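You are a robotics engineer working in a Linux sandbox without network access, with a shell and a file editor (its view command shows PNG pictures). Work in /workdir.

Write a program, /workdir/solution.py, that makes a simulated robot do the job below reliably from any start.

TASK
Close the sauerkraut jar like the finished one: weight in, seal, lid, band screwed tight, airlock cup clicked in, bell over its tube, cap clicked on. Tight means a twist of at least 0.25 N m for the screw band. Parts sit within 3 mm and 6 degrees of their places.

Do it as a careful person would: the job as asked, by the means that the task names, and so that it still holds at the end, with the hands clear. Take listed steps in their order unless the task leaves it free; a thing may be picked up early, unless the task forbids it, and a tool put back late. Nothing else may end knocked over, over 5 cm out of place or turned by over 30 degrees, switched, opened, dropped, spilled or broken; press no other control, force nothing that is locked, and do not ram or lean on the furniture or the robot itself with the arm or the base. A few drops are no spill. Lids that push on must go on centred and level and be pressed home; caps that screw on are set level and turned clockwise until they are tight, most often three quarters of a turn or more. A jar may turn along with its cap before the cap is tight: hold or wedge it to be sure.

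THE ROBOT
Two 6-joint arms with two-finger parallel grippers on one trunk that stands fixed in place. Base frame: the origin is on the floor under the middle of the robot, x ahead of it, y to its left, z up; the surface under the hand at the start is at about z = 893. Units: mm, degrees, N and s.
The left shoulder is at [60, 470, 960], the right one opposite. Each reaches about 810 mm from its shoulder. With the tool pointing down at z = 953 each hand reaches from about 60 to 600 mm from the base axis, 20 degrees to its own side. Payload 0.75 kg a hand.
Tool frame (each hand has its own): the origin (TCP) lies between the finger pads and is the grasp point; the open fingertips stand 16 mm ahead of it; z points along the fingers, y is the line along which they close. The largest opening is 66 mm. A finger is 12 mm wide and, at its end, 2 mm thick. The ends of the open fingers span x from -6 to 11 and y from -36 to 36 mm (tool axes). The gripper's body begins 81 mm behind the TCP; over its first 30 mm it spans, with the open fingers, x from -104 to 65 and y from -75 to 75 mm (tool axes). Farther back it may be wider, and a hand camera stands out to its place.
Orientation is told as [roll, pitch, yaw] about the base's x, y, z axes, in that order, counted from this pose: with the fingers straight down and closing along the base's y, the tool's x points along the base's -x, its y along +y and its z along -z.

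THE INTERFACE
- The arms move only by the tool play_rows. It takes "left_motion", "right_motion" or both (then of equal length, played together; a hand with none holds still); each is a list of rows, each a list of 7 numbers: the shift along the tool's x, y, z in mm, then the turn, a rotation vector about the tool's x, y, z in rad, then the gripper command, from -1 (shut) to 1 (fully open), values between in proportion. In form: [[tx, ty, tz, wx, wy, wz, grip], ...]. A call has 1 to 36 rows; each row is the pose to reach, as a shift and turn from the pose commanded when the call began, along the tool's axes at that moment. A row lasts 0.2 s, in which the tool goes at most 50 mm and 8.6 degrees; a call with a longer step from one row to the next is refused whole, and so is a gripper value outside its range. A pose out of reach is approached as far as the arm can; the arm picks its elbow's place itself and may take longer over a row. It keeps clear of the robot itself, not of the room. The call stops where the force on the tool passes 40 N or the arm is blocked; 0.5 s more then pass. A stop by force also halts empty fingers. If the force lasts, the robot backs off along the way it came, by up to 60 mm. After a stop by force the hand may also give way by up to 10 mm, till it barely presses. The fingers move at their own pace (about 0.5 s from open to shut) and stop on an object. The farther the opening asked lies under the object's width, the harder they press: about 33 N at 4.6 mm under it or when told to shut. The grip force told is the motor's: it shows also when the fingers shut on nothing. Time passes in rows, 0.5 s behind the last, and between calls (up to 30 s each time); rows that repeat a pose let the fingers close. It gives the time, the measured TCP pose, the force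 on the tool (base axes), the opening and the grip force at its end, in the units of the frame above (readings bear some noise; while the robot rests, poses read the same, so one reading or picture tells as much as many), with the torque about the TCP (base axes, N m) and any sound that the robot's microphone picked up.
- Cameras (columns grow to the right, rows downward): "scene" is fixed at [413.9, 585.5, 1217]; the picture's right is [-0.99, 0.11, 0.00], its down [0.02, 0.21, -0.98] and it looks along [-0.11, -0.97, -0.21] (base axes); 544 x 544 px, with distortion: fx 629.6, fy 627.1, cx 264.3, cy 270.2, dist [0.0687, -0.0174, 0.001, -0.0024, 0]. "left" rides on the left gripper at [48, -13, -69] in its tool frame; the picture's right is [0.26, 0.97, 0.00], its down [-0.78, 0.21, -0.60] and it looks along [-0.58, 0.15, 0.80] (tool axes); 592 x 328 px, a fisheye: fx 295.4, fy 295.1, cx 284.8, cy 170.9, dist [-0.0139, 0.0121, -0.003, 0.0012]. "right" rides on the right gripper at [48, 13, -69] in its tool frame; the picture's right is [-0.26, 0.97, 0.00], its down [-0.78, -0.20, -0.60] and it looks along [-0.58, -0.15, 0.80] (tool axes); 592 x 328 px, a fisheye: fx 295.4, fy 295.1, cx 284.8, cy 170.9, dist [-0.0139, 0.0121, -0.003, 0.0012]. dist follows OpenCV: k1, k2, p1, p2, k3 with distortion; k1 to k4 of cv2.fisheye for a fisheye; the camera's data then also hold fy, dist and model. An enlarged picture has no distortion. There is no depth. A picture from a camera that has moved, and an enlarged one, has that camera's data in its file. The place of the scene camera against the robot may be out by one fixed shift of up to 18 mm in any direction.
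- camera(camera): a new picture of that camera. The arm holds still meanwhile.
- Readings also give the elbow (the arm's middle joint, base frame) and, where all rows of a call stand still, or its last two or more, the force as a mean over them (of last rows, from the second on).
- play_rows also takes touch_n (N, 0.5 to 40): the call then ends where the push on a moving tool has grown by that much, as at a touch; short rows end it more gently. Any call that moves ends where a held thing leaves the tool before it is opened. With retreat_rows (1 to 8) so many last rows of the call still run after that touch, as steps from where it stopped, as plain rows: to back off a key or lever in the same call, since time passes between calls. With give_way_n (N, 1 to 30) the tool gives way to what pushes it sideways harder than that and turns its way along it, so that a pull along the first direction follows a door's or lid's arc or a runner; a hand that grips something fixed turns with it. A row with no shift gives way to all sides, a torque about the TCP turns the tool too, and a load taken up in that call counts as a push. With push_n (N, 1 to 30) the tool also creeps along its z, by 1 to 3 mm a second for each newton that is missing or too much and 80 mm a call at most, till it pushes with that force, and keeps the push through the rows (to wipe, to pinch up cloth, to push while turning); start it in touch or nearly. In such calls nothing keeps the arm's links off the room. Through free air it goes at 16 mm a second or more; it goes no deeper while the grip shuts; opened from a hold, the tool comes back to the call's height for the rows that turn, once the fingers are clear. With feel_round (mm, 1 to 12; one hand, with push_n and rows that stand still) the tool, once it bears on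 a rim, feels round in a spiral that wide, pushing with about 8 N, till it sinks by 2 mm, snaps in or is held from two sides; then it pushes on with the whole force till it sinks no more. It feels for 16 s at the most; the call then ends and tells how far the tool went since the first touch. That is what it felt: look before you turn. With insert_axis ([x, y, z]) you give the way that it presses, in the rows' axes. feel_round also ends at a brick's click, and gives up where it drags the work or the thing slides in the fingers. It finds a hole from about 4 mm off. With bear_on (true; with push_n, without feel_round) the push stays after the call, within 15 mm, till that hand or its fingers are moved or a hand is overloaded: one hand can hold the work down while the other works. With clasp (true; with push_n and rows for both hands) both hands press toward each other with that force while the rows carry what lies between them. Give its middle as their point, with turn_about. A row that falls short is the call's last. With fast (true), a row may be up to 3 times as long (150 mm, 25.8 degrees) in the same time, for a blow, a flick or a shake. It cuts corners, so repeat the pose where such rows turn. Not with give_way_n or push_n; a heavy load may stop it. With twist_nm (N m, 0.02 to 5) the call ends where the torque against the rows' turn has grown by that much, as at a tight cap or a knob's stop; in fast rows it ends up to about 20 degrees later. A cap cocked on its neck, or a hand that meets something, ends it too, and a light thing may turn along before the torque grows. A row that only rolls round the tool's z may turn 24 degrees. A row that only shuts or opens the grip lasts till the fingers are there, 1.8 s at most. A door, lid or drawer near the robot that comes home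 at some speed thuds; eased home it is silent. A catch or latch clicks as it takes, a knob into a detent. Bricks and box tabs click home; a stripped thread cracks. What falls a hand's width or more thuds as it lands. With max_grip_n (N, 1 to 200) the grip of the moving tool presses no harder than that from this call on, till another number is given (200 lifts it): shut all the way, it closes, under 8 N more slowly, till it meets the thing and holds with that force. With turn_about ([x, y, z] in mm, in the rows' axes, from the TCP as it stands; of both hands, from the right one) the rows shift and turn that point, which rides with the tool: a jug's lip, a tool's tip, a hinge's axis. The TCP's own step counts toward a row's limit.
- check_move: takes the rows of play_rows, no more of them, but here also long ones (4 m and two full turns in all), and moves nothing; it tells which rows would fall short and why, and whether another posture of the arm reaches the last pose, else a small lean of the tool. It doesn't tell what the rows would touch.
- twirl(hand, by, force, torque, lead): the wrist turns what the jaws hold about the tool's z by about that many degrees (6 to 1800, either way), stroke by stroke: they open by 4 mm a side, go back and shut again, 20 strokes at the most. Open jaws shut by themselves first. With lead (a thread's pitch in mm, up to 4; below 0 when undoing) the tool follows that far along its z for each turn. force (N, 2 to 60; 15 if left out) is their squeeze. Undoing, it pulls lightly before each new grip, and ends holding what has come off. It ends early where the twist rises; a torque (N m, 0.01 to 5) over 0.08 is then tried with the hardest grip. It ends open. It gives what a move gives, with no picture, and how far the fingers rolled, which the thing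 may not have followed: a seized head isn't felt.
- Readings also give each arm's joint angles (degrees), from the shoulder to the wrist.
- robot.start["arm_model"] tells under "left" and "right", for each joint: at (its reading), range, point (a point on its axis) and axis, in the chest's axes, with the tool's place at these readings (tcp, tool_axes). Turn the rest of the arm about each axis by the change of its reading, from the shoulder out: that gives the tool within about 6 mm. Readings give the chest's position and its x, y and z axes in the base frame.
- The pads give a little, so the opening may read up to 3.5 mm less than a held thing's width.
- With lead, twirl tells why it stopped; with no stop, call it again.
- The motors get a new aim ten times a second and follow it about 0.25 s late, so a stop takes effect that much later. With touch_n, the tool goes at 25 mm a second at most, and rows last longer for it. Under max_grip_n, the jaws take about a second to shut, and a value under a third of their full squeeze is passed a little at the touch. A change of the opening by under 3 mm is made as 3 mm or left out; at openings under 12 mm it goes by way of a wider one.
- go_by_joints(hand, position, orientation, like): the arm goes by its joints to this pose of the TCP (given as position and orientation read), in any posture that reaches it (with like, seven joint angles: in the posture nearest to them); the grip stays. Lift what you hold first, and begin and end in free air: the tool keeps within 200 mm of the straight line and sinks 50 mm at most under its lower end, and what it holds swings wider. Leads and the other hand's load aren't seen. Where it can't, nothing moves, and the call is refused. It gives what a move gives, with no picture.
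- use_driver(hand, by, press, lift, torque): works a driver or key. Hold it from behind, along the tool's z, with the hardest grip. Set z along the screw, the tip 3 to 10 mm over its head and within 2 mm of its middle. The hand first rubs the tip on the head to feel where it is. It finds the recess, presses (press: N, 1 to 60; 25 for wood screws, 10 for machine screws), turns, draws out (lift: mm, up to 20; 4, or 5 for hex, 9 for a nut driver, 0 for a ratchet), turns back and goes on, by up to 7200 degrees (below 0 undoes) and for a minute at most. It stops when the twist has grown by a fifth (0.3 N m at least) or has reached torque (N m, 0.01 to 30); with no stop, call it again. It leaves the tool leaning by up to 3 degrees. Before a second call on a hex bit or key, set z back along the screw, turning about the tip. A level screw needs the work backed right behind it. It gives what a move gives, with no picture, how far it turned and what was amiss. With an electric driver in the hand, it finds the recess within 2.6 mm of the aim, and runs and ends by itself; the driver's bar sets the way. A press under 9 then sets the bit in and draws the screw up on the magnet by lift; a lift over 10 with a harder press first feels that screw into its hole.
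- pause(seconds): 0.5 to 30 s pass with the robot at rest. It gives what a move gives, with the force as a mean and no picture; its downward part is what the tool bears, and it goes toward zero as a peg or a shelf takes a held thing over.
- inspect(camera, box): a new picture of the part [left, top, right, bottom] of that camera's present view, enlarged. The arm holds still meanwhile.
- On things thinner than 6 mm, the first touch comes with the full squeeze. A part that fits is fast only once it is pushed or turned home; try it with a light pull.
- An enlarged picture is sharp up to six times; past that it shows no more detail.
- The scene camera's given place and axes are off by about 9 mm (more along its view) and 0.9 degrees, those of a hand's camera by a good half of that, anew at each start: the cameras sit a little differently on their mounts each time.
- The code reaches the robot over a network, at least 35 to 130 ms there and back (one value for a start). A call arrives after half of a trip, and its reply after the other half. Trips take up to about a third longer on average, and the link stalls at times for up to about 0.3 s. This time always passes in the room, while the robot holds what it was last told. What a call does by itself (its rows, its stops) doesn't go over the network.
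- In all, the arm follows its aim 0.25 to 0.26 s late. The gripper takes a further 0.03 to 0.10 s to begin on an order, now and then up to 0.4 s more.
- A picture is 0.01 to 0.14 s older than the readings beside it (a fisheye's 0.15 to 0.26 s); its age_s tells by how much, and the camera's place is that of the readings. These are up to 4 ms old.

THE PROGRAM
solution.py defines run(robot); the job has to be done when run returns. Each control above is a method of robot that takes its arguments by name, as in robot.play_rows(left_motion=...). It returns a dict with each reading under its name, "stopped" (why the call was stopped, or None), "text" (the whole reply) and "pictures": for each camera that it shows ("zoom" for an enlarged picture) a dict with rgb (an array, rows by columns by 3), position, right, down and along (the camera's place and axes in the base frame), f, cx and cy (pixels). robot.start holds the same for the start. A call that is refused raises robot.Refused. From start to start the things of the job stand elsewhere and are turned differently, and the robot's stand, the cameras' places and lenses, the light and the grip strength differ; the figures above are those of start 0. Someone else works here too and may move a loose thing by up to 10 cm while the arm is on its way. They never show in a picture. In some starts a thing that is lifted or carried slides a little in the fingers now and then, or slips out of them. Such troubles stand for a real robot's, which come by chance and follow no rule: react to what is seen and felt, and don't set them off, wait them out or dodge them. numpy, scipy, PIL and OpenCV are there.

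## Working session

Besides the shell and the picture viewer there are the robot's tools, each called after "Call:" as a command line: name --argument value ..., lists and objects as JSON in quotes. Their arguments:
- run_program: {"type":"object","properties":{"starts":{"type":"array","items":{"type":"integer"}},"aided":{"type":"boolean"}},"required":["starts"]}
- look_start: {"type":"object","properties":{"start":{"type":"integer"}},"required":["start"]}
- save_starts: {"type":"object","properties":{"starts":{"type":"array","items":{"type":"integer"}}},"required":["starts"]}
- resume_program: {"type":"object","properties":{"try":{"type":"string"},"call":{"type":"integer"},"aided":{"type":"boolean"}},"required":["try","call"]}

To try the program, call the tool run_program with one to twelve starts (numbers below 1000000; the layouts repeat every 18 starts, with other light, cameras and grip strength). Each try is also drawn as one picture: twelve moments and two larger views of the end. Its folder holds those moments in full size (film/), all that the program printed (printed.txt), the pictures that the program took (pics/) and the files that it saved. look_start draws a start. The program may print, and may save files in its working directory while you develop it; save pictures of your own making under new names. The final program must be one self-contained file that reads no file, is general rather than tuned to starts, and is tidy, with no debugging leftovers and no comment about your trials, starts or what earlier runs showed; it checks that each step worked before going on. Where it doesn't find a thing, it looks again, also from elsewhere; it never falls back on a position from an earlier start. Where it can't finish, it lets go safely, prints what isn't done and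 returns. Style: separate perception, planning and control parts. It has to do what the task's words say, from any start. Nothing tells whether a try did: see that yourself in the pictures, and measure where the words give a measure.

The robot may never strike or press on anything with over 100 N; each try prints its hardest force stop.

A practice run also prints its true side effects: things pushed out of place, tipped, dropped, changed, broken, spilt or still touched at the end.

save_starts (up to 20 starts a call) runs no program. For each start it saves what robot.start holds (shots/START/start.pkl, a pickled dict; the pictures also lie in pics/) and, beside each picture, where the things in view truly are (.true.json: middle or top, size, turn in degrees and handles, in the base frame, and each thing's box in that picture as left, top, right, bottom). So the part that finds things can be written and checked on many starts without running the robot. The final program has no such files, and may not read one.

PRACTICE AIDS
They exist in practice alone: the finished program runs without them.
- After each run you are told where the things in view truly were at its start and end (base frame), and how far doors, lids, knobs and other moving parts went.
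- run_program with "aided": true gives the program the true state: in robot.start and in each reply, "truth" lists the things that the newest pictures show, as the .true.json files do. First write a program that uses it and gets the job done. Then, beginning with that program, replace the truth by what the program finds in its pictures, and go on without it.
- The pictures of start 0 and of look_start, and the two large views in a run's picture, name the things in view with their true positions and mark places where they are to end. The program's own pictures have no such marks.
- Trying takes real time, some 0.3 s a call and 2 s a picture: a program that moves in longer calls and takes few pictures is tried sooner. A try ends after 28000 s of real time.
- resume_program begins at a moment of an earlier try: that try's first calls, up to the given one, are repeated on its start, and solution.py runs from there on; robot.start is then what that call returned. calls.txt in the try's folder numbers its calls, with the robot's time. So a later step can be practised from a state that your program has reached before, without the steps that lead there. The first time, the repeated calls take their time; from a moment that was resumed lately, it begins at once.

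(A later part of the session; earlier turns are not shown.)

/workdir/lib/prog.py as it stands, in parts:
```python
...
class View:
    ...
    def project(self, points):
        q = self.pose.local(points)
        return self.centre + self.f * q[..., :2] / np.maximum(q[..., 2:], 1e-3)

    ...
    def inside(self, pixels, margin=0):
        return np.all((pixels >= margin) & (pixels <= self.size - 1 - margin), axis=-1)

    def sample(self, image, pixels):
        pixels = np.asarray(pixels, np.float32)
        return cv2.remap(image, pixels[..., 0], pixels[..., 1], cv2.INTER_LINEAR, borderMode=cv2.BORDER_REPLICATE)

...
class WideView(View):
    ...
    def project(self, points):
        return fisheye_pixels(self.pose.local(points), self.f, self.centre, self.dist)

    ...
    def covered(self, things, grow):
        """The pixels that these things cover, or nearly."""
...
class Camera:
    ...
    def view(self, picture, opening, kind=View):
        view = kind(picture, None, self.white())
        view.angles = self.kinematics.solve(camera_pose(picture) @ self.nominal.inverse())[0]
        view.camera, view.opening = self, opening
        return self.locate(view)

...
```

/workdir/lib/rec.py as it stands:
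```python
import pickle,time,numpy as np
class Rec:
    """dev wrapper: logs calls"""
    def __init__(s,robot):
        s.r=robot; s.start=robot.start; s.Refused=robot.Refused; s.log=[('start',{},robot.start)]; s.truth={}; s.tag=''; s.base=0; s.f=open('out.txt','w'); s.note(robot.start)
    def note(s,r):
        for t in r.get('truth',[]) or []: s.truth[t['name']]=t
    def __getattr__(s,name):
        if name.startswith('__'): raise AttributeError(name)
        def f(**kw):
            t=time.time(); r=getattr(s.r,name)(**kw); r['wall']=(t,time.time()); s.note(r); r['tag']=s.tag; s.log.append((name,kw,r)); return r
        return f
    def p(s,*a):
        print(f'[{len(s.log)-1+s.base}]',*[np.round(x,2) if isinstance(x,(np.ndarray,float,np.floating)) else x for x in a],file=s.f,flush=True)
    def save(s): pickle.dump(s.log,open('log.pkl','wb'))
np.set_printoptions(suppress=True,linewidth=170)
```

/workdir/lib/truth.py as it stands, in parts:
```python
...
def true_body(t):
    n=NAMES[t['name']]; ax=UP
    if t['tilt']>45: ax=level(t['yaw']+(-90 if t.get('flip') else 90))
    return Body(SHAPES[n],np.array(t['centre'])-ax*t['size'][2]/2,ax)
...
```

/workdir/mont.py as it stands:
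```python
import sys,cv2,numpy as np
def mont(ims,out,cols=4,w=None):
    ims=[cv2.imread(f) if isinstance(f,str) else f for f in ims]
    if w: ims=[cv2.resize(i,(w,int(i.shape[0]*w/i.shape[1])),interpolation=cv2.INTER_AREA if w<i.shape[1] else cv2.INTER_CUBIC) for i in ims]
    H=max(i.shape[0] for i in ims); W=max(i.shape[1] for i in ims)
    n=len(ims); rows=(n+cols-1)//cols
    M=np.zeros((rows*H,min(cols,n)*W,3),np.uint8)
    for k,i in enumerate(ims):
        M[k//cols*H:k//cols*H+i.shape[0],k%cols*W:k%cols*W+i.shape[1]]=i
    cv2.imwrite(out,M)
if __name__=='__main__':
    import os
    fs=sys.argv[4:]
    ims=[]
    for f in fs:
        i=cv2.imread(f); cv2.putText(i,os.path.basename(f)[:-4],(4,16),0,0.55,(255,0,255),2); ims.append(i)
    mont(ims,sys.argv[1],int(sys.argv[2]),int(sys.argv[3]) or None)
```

Call:
run_program --starts '[0,2,6,7,15,17]' --aided true

```text
start 0: the program ran to its end; ended at 106 s after 168 calls; force stops 0; side effects: none; picture: runs/022_start0/film.png
truly, at the start (base frame, mm): sauerkraut jar middle [480.0, -112.0, 955.0], turned 111.0 degrees; pickle weight middle [347.0, -34.0, 906.0], turned 177.0 degrees; jar seal middle [332.0, -145.0, 898.0], turned -82.0 degrees; airlock lid middle [413.0, -291.0, 904.0], turned 121.0 degrees; airlock bell middle [407.0, -53.0, 908.0], turned 25.0 degrees; screw band middle [455.0, 27.0, 902.0], turned 176.0 degrees; airlock cup middle [546.0, -32.0, 910.0], turned 84.0 degrees; dust cap middle [414.0, -195.0, 899.0], turned 171.0 degrees; airlock stand middle [532.0, 10.0, 903.0], turned 180.0 degrees; waffle iron lid middle [470.0, -449.0, 982.0], turned to -0.0 degrees (shut 0.0, open 100.0); finished kraut jar middle [620.0, -130.0, 992.0], turned -135.0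 degrees; waffle iron dial middle [528.0, -363.0, 929.0], turned to 0.0 degrees (shut 0.0, open 90.0); waffle iron middle [470.0, -466.0, 929.0], turned 180.0 degrees; batter jug middle [634.0, -259.0, 943.0], turned 110.0 degrees
truly, at the end (base frame, mm): sauerkraut jar middle [480.0, -112.0, 955.0], turned 111.0 degrees; pickle weight middle [347.0, -34.0, 906.0], turned 177.0 degrees; jar seal middle [332.0, -145.0, 898.0], turned -82.0 degrees; airlock lid middle [413.0, -291.0, 904.0], turned 121.0 degrees; airlock bell middle [407.0, -53.0, 908.0], turned 25.0 degrees; screw band middle [455.0, 27.0, 902.0], turned 176.0 degrees; airlock cup middle [546.0, -32.0, 910.0], turned 84.0 degrees; dust cap middle [414.0, -195.0, 899.0], turned 171.0 degrees; finished kraut jar middle [620.0, -130.0, 992.0], turned -135.0 degrees; airlock stand middle [532.0, 10.0, 903.0], turned 180.0 degrees; batter jug middle [634.0, -259.0, 943.0], turned 110.0 degrees; waffle iron dial middle [528.0, -363.0, 929.0], turned to 0.0 degrees (shut 0.0, open 90.0); top baking drawer middle [540.0, -144.0, 743.0], slid to 0.0 (shut 0.0, open 392.0)
truly, parts that move: waffle iron lid turns from 0 (shut) to 100 (open) degrees: -0 at the start, -0 to -0 on the way, -0 at the end; waffle iron dial turns from 0 (shut) to 90 (open) degrees: 0 at the start, 0 to 0 on the way, 0 at the end; vacuum pump knob slides from 0 (shut) to 26 (open) mm: -0 at the start, -0 to -0 on the way, -0 at the end; vacuum canister lid turns from 0 (shut) to 102 (open) degrees: -0 at the start, -0 to -0 on the way, -0 at the end; top baking drawer slides from 0 (shut) to 392 (open) mm: 0 at the start, 0 to 0 on the way, 0 at the end

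start 2: the program ran to its end; ended at 104 s after 158 calls; force stops 0; side effects: none; picture: runs/022_start2/film.png
truly, at the start (base frame, mm): sauerkraut jar middle [474.0, 123.0, 955.0], turned -103.0 degrees; pickle weight middle [414.0, 32.0, 906.0], turned 76.0 degrees; jar seal middle [445.0, -48.0, 898.0], turned -55.0 degrees; airlock lid middle [629.0, -13.0, 904.0], turned 102.0 degrees; airlock bell middle [347.0, 107.0, 908.0], turned 0.0 degrees; screw band middle [370.0, 182.0, 902.0], turned -134.0 degrees; airlock cup middle [578.0, 337.0, 910.0], turned -103.0 degrees; dust cap middle [499.0, 21.0, 899.0], turned -137.0 degrees; airlock stand middle [440.0, 242.0, 903.0], turned -135.0 degrees; finished kraut jar middle [601.0, 205.0, 992.0], turned -90.0 degrees
truly, at the end (base frame, mm): sauerkraut jar middle [474.0, 123.0, 955.0], turned -103.0 degrees; pickle weight middle [414.0, 32.0, 906.0], turned 76.0 degrees; jar seal middle [445.0, -48.0, 898.0], turned -55.0 degrees; airlock lid middle [629.0, -13.0, 904.0], turned 102.0 degrees; airlock bell middle [347.0, 107.0, 908.0], turned 0.0 degrees; screw band middle [370.0, 182.0, 902.0], turned -134.0 degrees; airlock cup middle [578.0, 337.0, 910.0], turned -103.0 degrees; dust cap middle [499.0, 21.0, 899.0], turned -137.0 degrees; finished kraut jar middle [601.0, 205.0, 992.0], turned -90.0 degrees; waffle iron lid middle [720.0, -126.0, 982.0], turned to -0.0 degrees (shut 0.0, open 100.0); waffle iron dial middle [700.0, -24.0, 929.0], turned to 0.0 degrees (shut 0.0, open 90.0); batter jug middle [703.0, 124.0, 943.0], turned 155.0 degrees; airlock stand middle [440.0, 242.0, 903.0], turned -135.0 degrees; waffle iron middle [732.0, -138.0, 929.0], turned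 -135.0 degrees
truly, parts that move: waffle iron dial turns from 0 (shut) to 90 (open) degrees: 0 at the start, 0 to 0 on the way, 0 at the end; top baking drawer slides from 0 (shut) to 392 (open) mm: 0 at the start, 0 to 0 on the way, 0 at the end; waffle iron lid turns from 0 (shut) to 100 (open) degrees: -0 at the start, -0 to -0 on the way, -0 at the end; vacuum pump knob slides from 0 (shut) to 26 (open) mm: -0 at the start, -0 to -0 on the way, -0 at the end; vacuum canister lid turns from 0 (shut) to 102 (open) degrees: -0 at the start, -0 to -0 on the way, -0 at the end

start 6: the program ran to its end; ended at 105 s after 149 calls; force stops 0; side effects: none; picture: runs/022_start6/film.png
truly, at the start (base frame, mm): sauerkraut jar middle [457.0, -93.0, 955.0], turned -146.0 degrees; pickle weight middle [366.0, -14.0, 906.0], turned -95.0 degrees; jar seal middle [487.0, -275.0, 898.0], turned -126.0 degrees; airlock lid middle [349.0, -204.0, 904.0], turned -128.0 degrees; airlock bell middle [384.0, -320.0, 908.0], turned 141.0 degrees; screw band middle [671.0, -5.0, 902.0], turned -95.0 degrees; airlock cup middle [439.0, 18.0, 910.0], turned -171.0 degrees; dust cap middle [503.0, -178.0, 899.0], turned -180.0 degrees; waffle iron lid middle [470.0, -448.0, 982.0], turned to -0.0 degrees (shut 0.0, open 100.0); waffle iron dial middle [528.0, -362.0, 929.0], turned to 0.0 degrees (shut 0.0, open 90.0); waffle iron middle [470.0, -465.0, 929.0], turned -180.0 degrees; finished kraut jar middle [620.0, -130.0, 992.0], turned -135.0 degrees; airlock stand middle [532.0, 10.0, 903.0], turned -180.0 degrees; batter jug middle [634.0, -259.0, 943.0], turned 110.0 degrees
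truly, at the end (base frame, mm): sauerkraut jar middle [457.0, -93.0, 955.0], turned -146.0 degrees; pickle weight middle [366.0, -14.0, 906.0], turned -95.0 degrees; jar seal middle [487.0, -275.0, 898.0], turned -126.0 degrees; airlock lid middle [349.0, -204.0, 904.0], turned -128.0 degrees; airlock bell middle [384.0, -320.0, 908.0], turned 141.0 degrees; screw band middle [671.0, -5.0, 902.0], turned -95.0 degrees; airlock cup middle [439.0, 18.0, 910.0], turned -171.0 degrees; dust cap middle [503.0, -178.0, 899.0], turned -180.0 degrees; finished kraut jar middle [620.0, -130.0, 992.0], turned -135.0 degrees; airlock stand middle [532.0, 10.0, 903.0], turned -180.0 degrees; batter jug middle [634.0, -259.0, 943.0], turned 110.0 degrees; waffle iron dial middle [528.0, -362.0, 929.0], turned to 0.0 degrees (shut 0.0, open 90.0); top baking drawer middle [540.0, -144.0, 743.0], slid to 0.0 (shut 0.0, open 392.0)
truly, parts that move: waffle iron lid turns from 0 (shut) to 100 (open) degrees: -0 at the start, -0 to -0 on the way, -0 at the end; waffle iron dial turns from 0 (shut) to 90 (open) degrees: 0 at the start, 0 to 0 on the way, 0 at the end; vacuum pump knob slides from 0 (shut) to 26 (open) mm: -0 at the start, -0 to -0 on the way, -0 at the end; vacuum canister lid turns from 0 (shut) to 102 (open) degrees: -0 at the start, -0 to -0 on the way, -0 at the end; top baking drawer slides from 0 (shut) to 392 (open) mm: 0 at the start, 0 to 0 on the way, 0 at the end

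start 7: the program ran to its end; ended at 107 s after 155 calls; force stops 0; side effects: none; picture: runs/022_start7/film.png
truly, at the start (base frame, mm): sauerkraut jar middle [474.0, 109.0, 955.0], turned -125.0 degrees; pickle weight middle [647.0, 173.0, 906.0], turned 37.0 degrees; jar seal middle [366.0, 128.0, 898.0], turned 177.0 degrees; airlock lid middle [335.0, 11.0, 904.0], turned -176.0 degrees; airlock bell middle [319.0, 210.0, 908.0], turned 29.0 degrees; screw band middle [443.0, 210.0, 902.0], turned -95.0 degrees; airlock cup middle [535.0, 252.0, 910.0], turned -112.0 degrees; dust cap middle [426.0, 20.0, 899.0], turned -178.0 degrees; waffle iron lid middle [470.0, -248.0, 982.0], turned to -0.0 degrees (shut 0.0, open 100.0); waffle iron middle [470.0, -265.0, 929.0], turned -180.0 degrees; airlock stand middle [532.0, 210.0, 903.0], turned 180.0 degrees; vacuum pump knob middle [700.0, -340.0, 1099.0], slid to -0.0 (shut 0.0, open 26.0); finished kraut jar middle [620.0, 70.0, 992.0], turned -135.0 degrees; vacuum canister lid middle [700.0, -333.0, 1042.0], turned to -0.0 degrees (shut 0.0, open 102.0); waffle iron dial middle [528.0, -162.0, 929.0], turned to 0.0 degrees (shut 0.0, open 90.0)
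truly, at the end (base frame, mm): sauerkraut jar middle [474.0, 109.0, 955.0], turned -125.0 degrees; pickle weight middle [647.0, 173.0, 906.0], turned 37.0 degrees; jar seal middle [366.0, 128.0, 898.0], turned 177.0 degrees; airlock lid middle [335.0, 11.0, 904.0], turned -176.0 degrees; airlock bell middle [319.0, 210.0, 908.0], turned 29.0 degrees; screw band middle [443.0, 210.0, 902.0], turned -95.0 degrees; airlock cup middle [535.0, 252.0, 910.0], turned -112.0 degrees; dust cap middle [426.0, 20.0, 899.0], turned -178.0 degrees; finished kraut jar middle [620.0, 70.0, 992.0], turned -135.0 degrees; waffle iron dial middle [528.0, -162.0, 929.0], turned to 0.0 degrees (shut 0.0, open 90.0); batter jug middle [634.0, -59.0, 943.0], turned 110.0 degrees; waffle iron lid middle [470.0, -248.0, 982.0], turned to -0.0 degrees (shut 0.0, open 100.0); waffle iron middle [470.0, -265.0, 929.0], turned -180.0 degrees; airlock stand middle [532.0, 210.0, 903.0], turned 180.0 degrees; vacuum pump knob middle [700.0, -340.0, 1099.0], slid to -0.0 (shut 0.0, open 26.0); vacuum canister lid middle [700.0, -333.0, 1042.0], turned to -0.0 degrees (shut 0.0, open 102.0)
truly, parts that move: waffle iron lid turns from 0 (shut) to 100 (open) degrees: -0 at the start, -0 to -0 on the way, -0 at the end; vacuum pump knob slides from 0 (shut) to 26 (open) mm: -0 at the start, -0 to -0 on the way, -0 at the end; vacuum canister lid turns from 0 (shut) to 102 (open) degrees: -0 at the start, -0 to -0 on the way, -0 at the end; waffle iron dial turns from 0 (shut) to 90 (open) degrees: 0 at the start, 0 to 0 on the way, 0 at the end; top baking drawer slides from 0 (shut) to 392 (open) mm: 0 at the start, 0 to 0 on the way, 0 at the end; vacuum release button slides from 0 (shut) to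 3 (open) mm: -0 at the start, -0 to -0 on the way, -0 at the end; coffee mill crank turns from 0 (shut) to 360 (open) degrees: -0 at the start, -0 to -0 on the way, -0 at the end

start 15: the program ran to its end; ended at 107 s after 174 calls; force stops 0; side effects: none; picture: runs/022_start15/film.png
truly, at the start (base frame, mm): sauerkraut jar middle [503.0, -128.0, 955.0], turned 84.0 degrees; pickle weight middle [488.0, -294.0, 906.0], turned 152.0 degrees; jar seal middle [311.0, 55.0, 898.0], turned 124.0 degrees; airlock lid middle [375.0, -223.0, 904.0], turned -121.0 degrees; airlock bell middle [514.0, -46.0, 908.0], turned -80.0 degrees; screw band middle [422.0, 41.0, 902.0], turned -123.0 degrees; airlock cup middle [396.0, -46.0, 910.0], turned -107.0 degrees; dust cap middle [373.0, -114.0, 899.0], turned -86.0 degrees; airlock stand middle [532.0, 10.0, 903.0], turned -180.0 degrees; finished kraut jar middle [620.0, -130.0, 992.0], turned -135.0 degrees; waffle iron lid middle [470.0, -448.0, 982.0], turned to -0.0 degrees (shut 0.0, open 100.0); waffle iron dial middle [528.0, -362.0, 929.0], turned to 0.0 degrees (shut 0.0, open 90.0)
truly, at the end (base frame, mm): sauerkraut jar middle [503.0, -128.0, 955.0], turned 84.0 degrees; pickle weight middle [488.0, -294.0, 906.0], turned 152.0 degrees; jar seal middle [311.0, 55.0, 898.0], turned 124.0 degrees; airlock lid middle [375.0, -223.0, 904.0], turned -121.0 degrees; airlock bell middle [514.0, -46.0, 908.0], turned -80.0 degrees; screw band middle [422.0, 41.0, 902.0], turned -123.0 degrees; airlock cup middle [396.0, -46.0, 910.0], turned -107.0 degrees; dust cap middle [373.0, -114.0, 899.0], turned -86.0 degrees; airlock stand middle [532.0, 10.0, 903.0], turned -180.0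 degrees; finished kraut jar middle [620.0, -130.0, 992.0], turned -135.0 degrees; batter jug middle [634.0, -259.0, 943.0], turned 110.0 degrees; waffle iron dial middle [528.0, -362.0, 929.0], turned to 0.0 degrees (shut 0.0, open 90.0); top baking drawer middle [540.0, -144.0, 743.0], slid to 0.0 (shut 0.0, open 392.0)
truly, parts that move: waffle iron lid turns from 0 (shut) to 100 (open) degrees: -0 at the start, -0 to -0 on the way, -0 at the end; waffle iron dial turns from 0 (shut) to 90 (open) degrees: 0 at the start, 0 to 0 on the way, 0 at the end; vacuum pump knob slides from 0 (shut) to 26 (open) mm: -0 at the start, -0 to -0 on the way, -0 at the end; vacuum canister lid turns from 0 (shut) to 102 (open) degrees: -0 at the start, -0 to -0 on the way, -0 at the end; top baking drawer slides from 0 (shut) to 392 (open) mm: 0 at the start, 0 to 0 on the way, 0 at the end

start 17: the program ran to its end; ended at 99 s after 163 calls; force stops 0; side effects: none; picture: runs/022_start17/film.png
truly, at the start (base frame, mm): sauerkraut jar middle [427.0, 35.0, 955.0], turned 99.0 degrees; pickle weight middle [504.0, -157.0, 906.0], turned 23.0 degrees; jar seal middle [334.0, -1.0, 898.0], turned -134.0 degrees; airlock lid middle [359.0, -136.0, 904.0], turned 136.0 degrees; airlock bell middle [439.0, -238.0, 908.0], turned -47.0 degrees; screw band middle [671.0, 75.0, 902.0], turned -92.0 degrees; airlock cup middle [404.0, 146.0, 910.0], turned 93.0 degrees; dust cap middle [490.0, -61.0, 899.0], turned -171.0 degrees; waffle iron lid middle [470.0, -349.0, 982.0], turned to -0.0 degrees (shut 0.0, open 100.0); waffle iron dial middle [528.0, -263.0, 929.0], turned to 0.0 degrees (shut 0.0, open 90.0); airlock stand middle [532.0,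 110.0, 903.0], turned 180.0 degrees; waffle iron middle [470.0, -366.0, 929.0], turned 180.0 degrees; finished kraut jar middle [620.0, -30.0, 992.0], turned -135.0 degrees; batter jug middle [634.0, -159.0, 943.0], turned 110.0 degrees
truly, at the end (base frame, mm): sauerkraut jar middle [427.0, 35.0, 955.0], turned 99.0 degrees; pickle weight middle [504.0, -157.0, 906.0], turned 23.0 degrees; jar seal middle [334.0, -1.0, 898.0], turned -134.0 degrees; airlock lid middle [359.0, -136.0, 904.0], turned 136.0 degrees; airlock bell middle [439.0, -238.0, 908.0], turned -47.0 degrees; screw band middle [671.0, 75.0, 902.0], turned -92.0 degrees; airlock cup middle [404.0, 146.0, 910.0], turned 93.0 degrees; dust cap middle [490.0, -61.0, 899.0], turned -171.0 degrees; finished kraut jar middle [620.0, -30.0, 992.0], turned -135.0 degrees; airlock stand middle [532.0, 110.0, 903.0], turned 180.0 degrees; batter jug middle [634.0, -159.0, 943.0], turned 110.0 degrees; waffle iron dial middle [528.0, -263.0, 929.0], turned to 0.0 degrees (shut 0.0, open 90.0); waffle iron lid middle [470.0, -349.0, 982.0], turned to -0.0 degrees (shut 0.0, open 100.0); waffle iron middle [470.0, -366.0, 929.0], turned 180.0 degrees; top baking drawer middle [540.0, -44.0, 743.0], slid to 0.0 (shut 0.0, open 392.0); bean measure middle [809.0, -160.0, 923.0], turned 0.0 degrees
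truly, parts that move: waffle iron lid turns from 0 (shut) to 100 (open) degrees: -0 at the start, -0 to -0 on the way, -0 at the end; waffle iron dial turns from 0 (shut) to 90 (open) degrees: 0 at the start, 0 to 0 on the way, 0 at the end; top baking drawer slides from 0 (shut) to 392 (open) mm: 0 at the start, 0 to 0 on the way, 0 at the end; vacuum pump knob slides from 0 (shut) to 26 (open) mm: -0 at the start, -0 to -0 on the way, -0 at the end; vacuum canister lid turns from 0 (shut) to 102 (open) degrees: -0 at the start, -0 to -0 on the way, -0 at the end; vacuum release button slides from 0 (shut) to 3 (open) mm: -0 at the start, -0 to -0 on the way, -0 at the end
```

```bash
cd /workdir; for s in 0 2 6 7 15 17; do echo == $s; grep -E "errors|mount|^\[[0-9]+\] (weight|seal|cap|band|bell|lid) " runs/022_start$s/out.txt | cut -c1-110; done; cat > lib/surv.py <<'E'
from exp import *
def load(s,run='022'):
    d=f'/workdir/runs/{run}_start{s}/'; J,_,T,_=pickle.load(open(d+'ck_survey.pkl','rb')); L=pickle.load(open(d+'log.pkl','rb')); V=[]
    for i,(name,kw,r) in enumerate(L):
        if name in('camera','inspect'):
            a=J.arms[kw['camera']=='right']; pic=r['pictures']['zoom' if name=='inspect' else a.hand]
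            if r['tag'] in('mount',): continue
            v=a.camera.view(pic,r[a.hand+'_grip_width'],WideView if name=='camera' else View); v.tag=r['tag']; v.i=i; v.place=r.get('place'); v.hand=a.hand; V.append(v)
    return J,T,V
E
python3 - <<'E'
import sys; sys.path.insert(0,'lib')
from surv import *
from mont import mont
J,T,V=load(17); W=[v for v in V if v.tag=='wide']
mont([v.rgb[...,::-1] for v in W],'v/m.jpg',3,592)
E
```

```text
== 0
[47] mount left [1.93 1.08 0.31] 0.69
[85] left errors [-0.    0.02  0.01  3.72  1.32 -2.25 -0.1   0.44  0.05] table 891.82
[168] right errors [ 0.43 -0.5   0.43 -0.01  0.59 -0.75  0.82 -0.17  0.02] table 895.35
[168] seal [-4.92 -3.62  2.33]
[168] bell [-5.88 -3.32  2.74]
[168] band [-6.21 -2.65  2.83]
[168] weight [-5.25 -3.37  2.36]
[168] cap [-5.41 -3.02  2.47]
[168] lid [-4.65 -3.3   2.4 ]
== 2
[73] left errors [ 0.16  0.63 -0.43 -4.21  0.79 -0.63  0.68 -1.21  0.03] table 899.91
[133] mount right [ 4.68 -3.03 -6.49] 0.93
[158] right errors [-0.43 -0.16 -0.59  1.05 -0.66 -2.74  0.19 -0.23 -0.06] table 898.19
[158] weight [ 3.71 -0.45  5.05]
[158] bell [ 3.94 -0.99  5.66]
[158] cap [ 3.42 -0.83  5.33]
[158] lid [ 3.33 -0.46  5.18]
[158] seal [ 3.5  -0.41  5.21]
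[158] band [ 4.47 -0.56  5.72]
== 6
[72] left errors [-0.02 -0.03 -0.29  2.96 -0.55 -2.07  0.79  0.15  0.06] table 889.04
[82] mount right [-3.01 -1.7   0.19] 0.95
[149] right errors [ 0.21  0.14 -0.09 -1.24 -0.19  0.53 -0.02  0.18  0.01] table 894.22
[149] weight [ 3.39 -2.81  1.23]
[149] band [ 2.84 -2.47  1.73]
[149] seal [ 2.31 -2.33  1.19]
[149] bell [ 2.48 -2.54  1.68]
[149] lid [ 2.44 -2.39  1.25]
[149] cap [ 2.64 -2.05  1.26]
== 7
[34] mount left [-8.94 -1.72 -5.73] 0.92
[81] left errors [-0.    0.43 -0.31 -1.36  1.49 -0.06  0.08 -0.28  0.  ] table 893.95
[155] right errors [ 1.98  0.8  -1.08 -3.78 -1.57  3.45  0.08 -0.77  0.08] table 892.59
[155] seal [ 2.65  3.95 -0.45]
[155] cap [ 3.28  4.63 -0.28]
[155] bell [0.36 2.91 0.07]
[155] lid [ 4.63  3.62 -0.41]
[155] band [0.68 5.42 0.05]
[155] weight [ 1.36  9.26 -0.43]
== 15
[52] mount left [ 5.92  0.53 -9.7 ] 0.74
[84] left errors [ 0.01 -0.11 -0.31  1.58 -1.93 -4.68 -0.07  0.41  0.11] table 893.08
[107] mount right [-2.18 -0.37 -0.64] 0.82
[174] right errors [-0.25 -0.05  0.02 -0.88  0.33 -1.6   0.25 -0.16 -0.03] table 893.5
[174] seal [ 4.12 -4.68  0.48]
[174] cap [ 2.97 -4.74  0.65]
[174] bell [ 3.42 -5.42  0.95]
[174] band [ 3.72 -5.12  0.9 ]
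[174] weight [ 1.   -5.73  0.49]
[174] lid [ 1.41 -3.87  0.53]
== 17
[94] left errors [ 0.    0.65 -2.14  0.02  0.84 -0.16  0.53  0.17  0.02] table 884.49
[163] right errors [-0.82  0.55 -1.35 -0.22  1.83 -1.69 -0.1  -1.02 -0.05] table 889.15
[163] weight [ 5.85 -2.2  -3.88]
[163] seal [ 6.76 -2.1  -3.94]
[163] band [ 6.71 -4.4  -3.42]
[163] lid [ 5.83 -1.67 -3.83]
[163] cap [ 6.38 -3.43 -3.66]
[163] bell [ 4.97 -2.86 -3.41]Traceback (most recent call last):
  File "<stdin>", line 4, in <module>
  File "/workdir/lib/surv.py", line 8, in load
    v=a.camera.view(pic,r[a.hand+'_grip_width'],WideView if name=='camera' else View); v.tag=r['tag']; v.i=i; v.place=r.get('place'); v.hand=a.hand; V.append(v)
                        ~^^^^^^^^^^^^^^^^^^^^^^
KeyError: 'left_grip_width'
```

```bash
cd /workdir; python3 - <<'E'
import re
s=open('lib/surv.py').read()
s=s.replace("    for i,(name,kw,r) in enumerate(L):\n","    for i,(name,kw,r) in enumerate(L):\n        if 'left_grip_width' in r: last=r\n").replace("r[a.hand+'_grip_width']","last[a.hand+'_grip_width']")
open('lib/surv.py','w').write(s)
E
python3 - <<'E'
import sys; sys.path.insert(0,'lib')
from surv import *
from mont import mont
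J,T,V=load(17); W=[v for v in V if v.tag=='wide']
mont([v.rgb[...,::-1] for v in W],'v/m.jpg',3,592)
E
```

```text
(no output)
```

View /workdir/v/m.jpg

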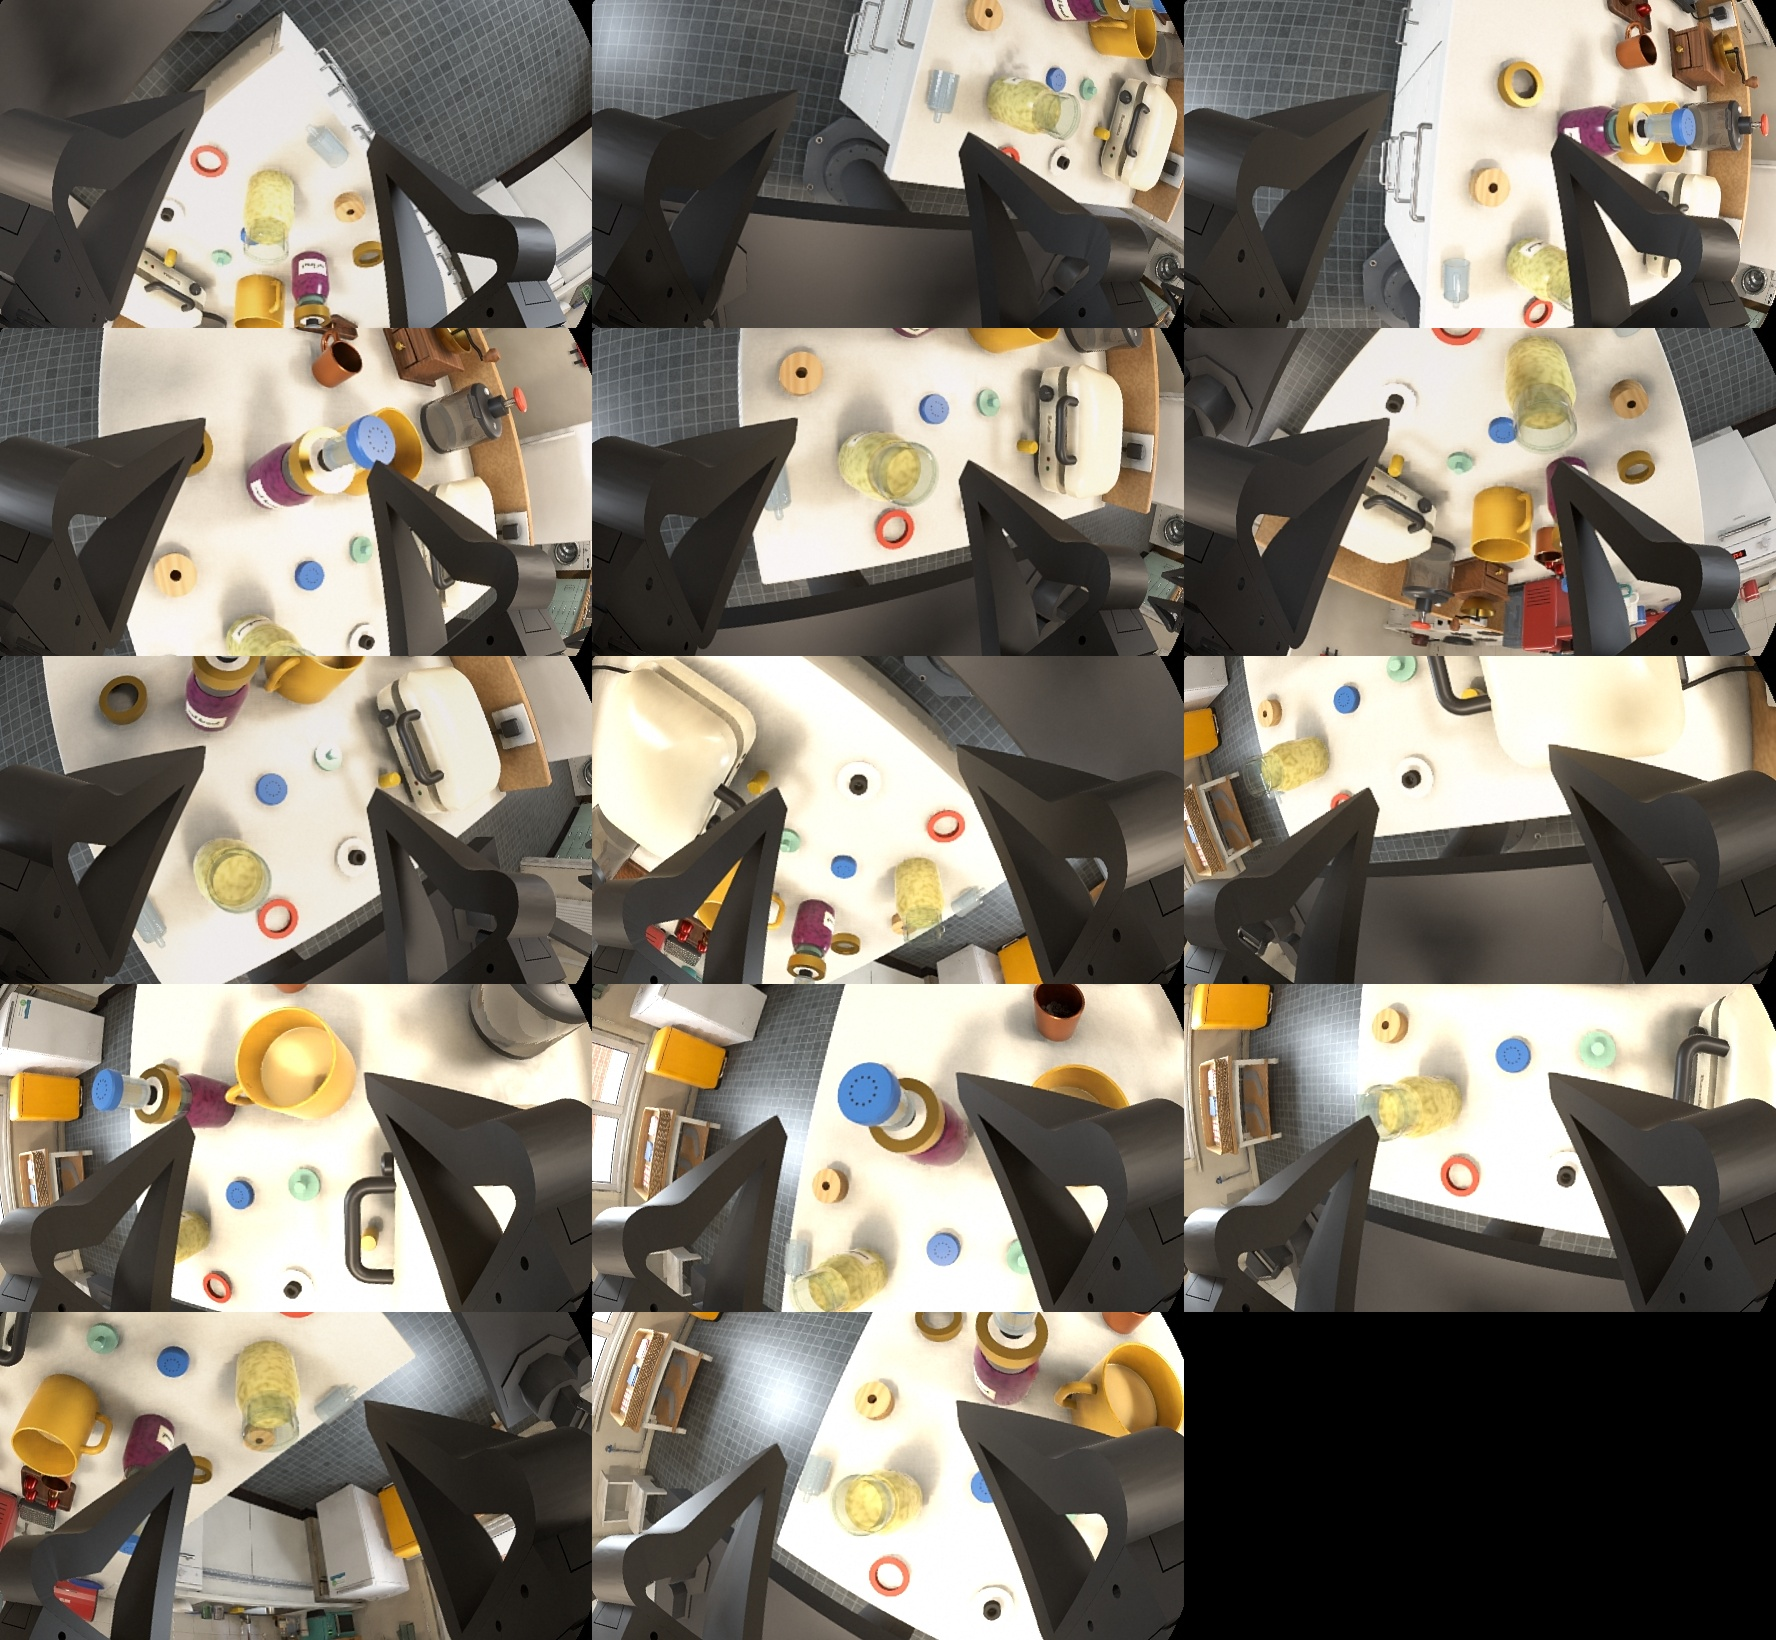

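```bash
cd /workdir; python3 - <<'E'
import sys; sys.path.insert(0,'lib')
from surv import *
from mont import mont
J,T,V=load(17); W=[v for v in V if v.tag=='mid']
mont([v.rgb[...,::-1] for v in W],'v/m.jpg',5,360)
E
```

```text
(no output)
```

View /workdir/v/m.jpg

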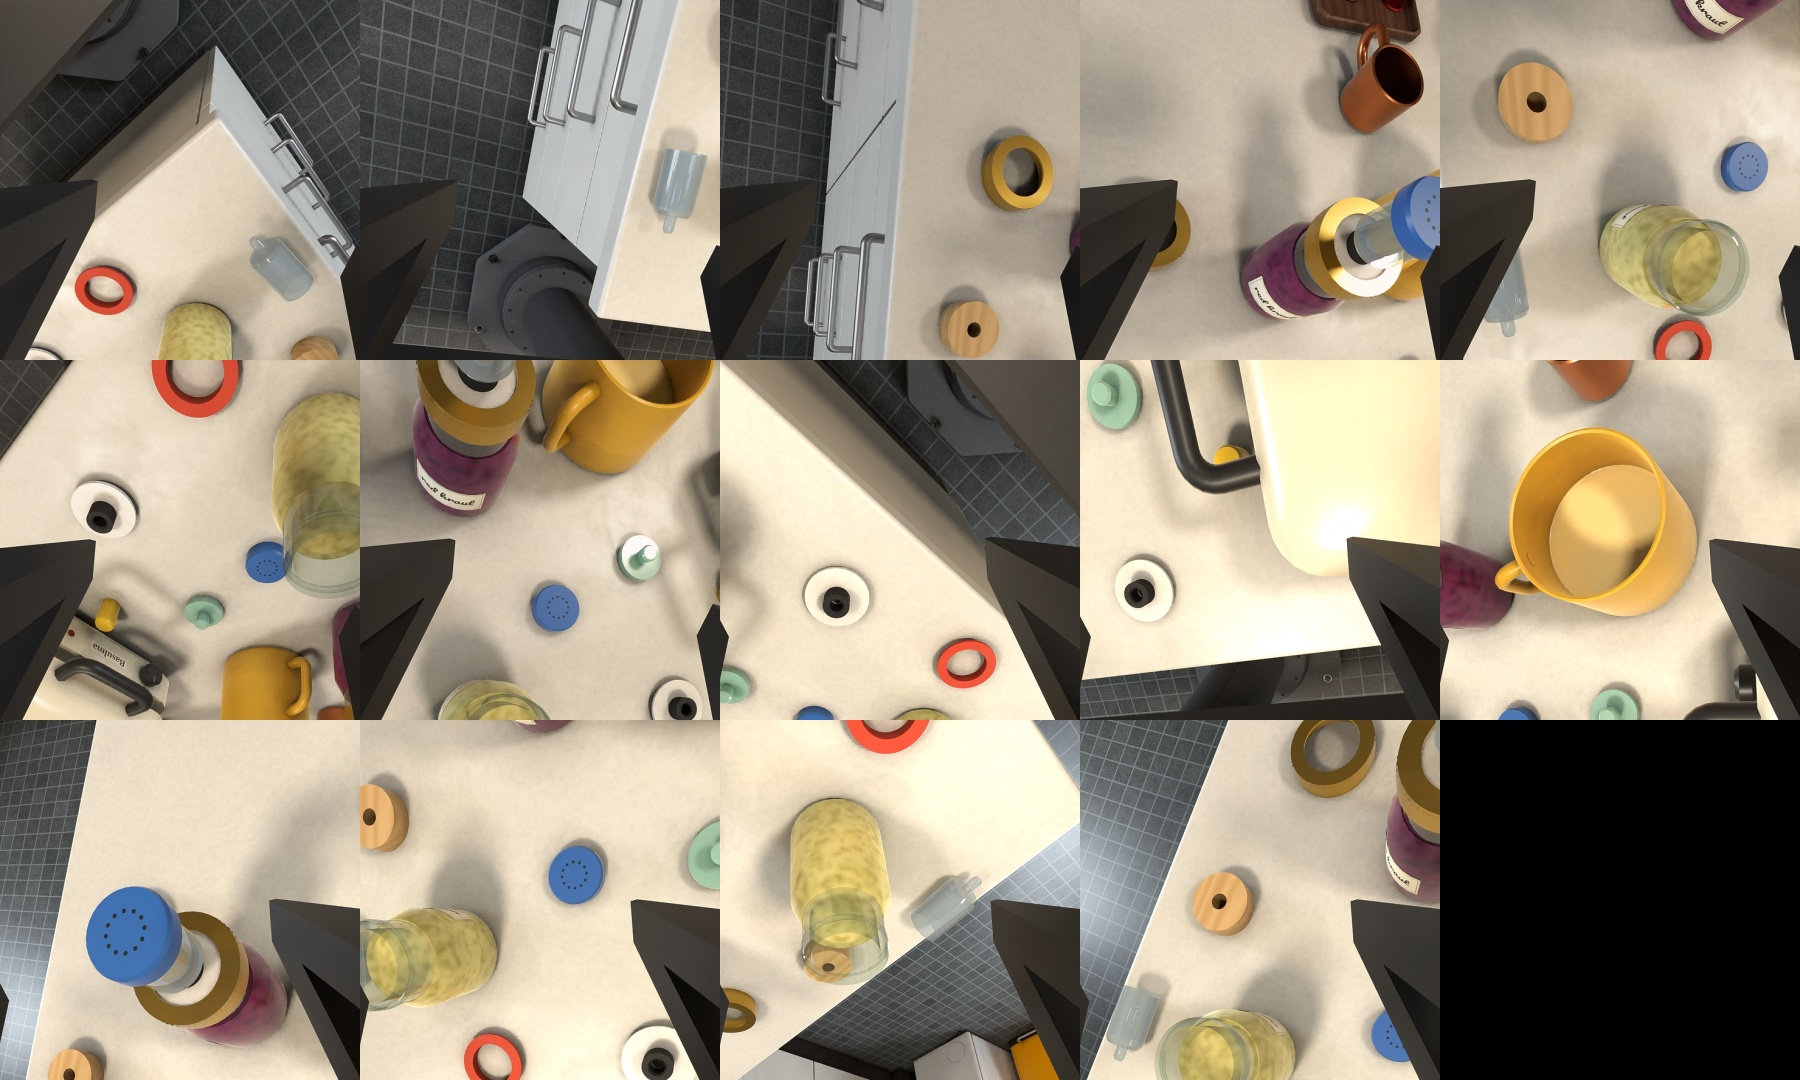

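```bash
cd /workdir; cat > t_map.py <<'E'
import sys; sys.path.insert(0,'lib')
from surv import *
from mont import mont
J,T,V=load(15); W=[v for v in V if v.tag=='wide']
for n,t in T.items():
    if n not in NAMES and t.get('centre',[0,0,0])[2]>880: print({k:v for k,v in t.items() if k!='box'})
off=np.mean([J.bodies[n].base-true_body(t).base for m,t in T.items() if (n:=NAMES.get(m)) in J.bodies],0); print(off)
c=np.array(T['waffle iron']['centre'])*(1,1,0)+off+(0,0,893)
ims=[]
for z in (60,70,80,86,92,98):
    g=np.mgrid[-150:150:1.,-130:200:1.].T; P=np.concatenate([g,np.full(g.shape[:2]+(1,),z)],-1)+c
    acc=0;n=0
    for v in W:
        px=v.project(P); ok=v.inside(px,2)&(v.sample((~v.covered([v.fingers],3)).astype(np.float32),px)>.9)
        acc=acc+v.sample(v.smooth,px)*ok[...,None]; n=n+ok[...,None]
    im=(acc/np.maximum(n,1)).astype(np.uint8)[...,::-1].copy(); im=cv2.resize(im,None,fx=2,fy=2)
    for k in range(-150,200,50):
        cv2.line(im,(2*(k+150),0),(2*(k+150),660),(0,0,255),1); cv2.line(im,(0,2*(k+130)),(600,2*(k+130)),(0,0,255),1)
    cv2.putText(im,str(z),(5,30),0,1,(255,0,0),2); ims.append(im)
mont(ims,'v/m.jpg',3)
E
python3 t_map.py
```

```text
{'name': 'finished kraut jar', 'centre': [620.0, -130.0, 992.0], 'size': [70.0, 70.0, 197.0], 'yaw': -135.0, 'tilt': 0, 'foot_top_z': [893.0, 1090.0]}
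{'name': 'waffle iron lid', 'centre': [470.0, -448.0, 982.0], 'handles': [[470.0, -330.0, 981.0]], 'moves': 'turns', 'axis': [1.0, 0.0, 0.0], 'pivot': [470.0, -548.0, 963.0], 'now': -0.0, 'shut_open': [0.0, 100.0]}
{'name': 'waffle iron dial', 'centre': [528.0, -362.0, 929.0], 'handles': [[528.0, -362.0, 929.0]], 'moves': 'turns', 'axis': [0.0, -1.0, 0.0], 'pivot': [528.0, -370.0, 929.0], 'now': 0.0, 'shut_open': [0.0, 90.0]}
{'name': 'waffle iron', 'centre': [470.0, -465.0, 929.0], 'size': [216.0, 189.0, 72.0], 'yaw': -180.0, 'tilt': 0, 'foot_top_z': [893.0, 965.0]}
{'name': 'batter jug', 'centre': [634.0, -259.0, 943.0], 'size': [145.0, 112.0, 100.0], 'yaw': 110.0, 'tilt': 0, 'foot_top_z': [893.0, 993.0], 'handles': [[612.0, -198.0, 950.0]]}
{'name': 'vacuum pump knob', 'centre': [700.0, -540.0, 1099.0], 'handles': [[700.0, -540.0, 1109.0]], 'moves': 'slides', 'axis': [0.0, 0.0, -1.0], 'now': -0.0, 'shut_open': [0.0, 26.0]}
{'name': 'vacuum canister lid', 'centre': [700.0, -533.0, 1042.0], 'handles': [[700.0, -466.0, 1030.0]], 'moves': 'turns', 'axis': [1.0, 0.0, 0.0], 'pivot': [700.0, -603.0, 1025.0], 'now': -0.0, 'shut_open': [0.0, 102.0]}
{'name': 'bean measure', 'centre': [809.0, -260.0, 923.0], 'size': [97.0, 58.0, 60.0], 'yaw': 0.0, 'tilt': 0, 'foot_top_z': [893.0, 953.0], 'handles': [[850.0, -260.0, 927.0]]}
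[ 2.77346308 -4.92727378  0.66634148]
```

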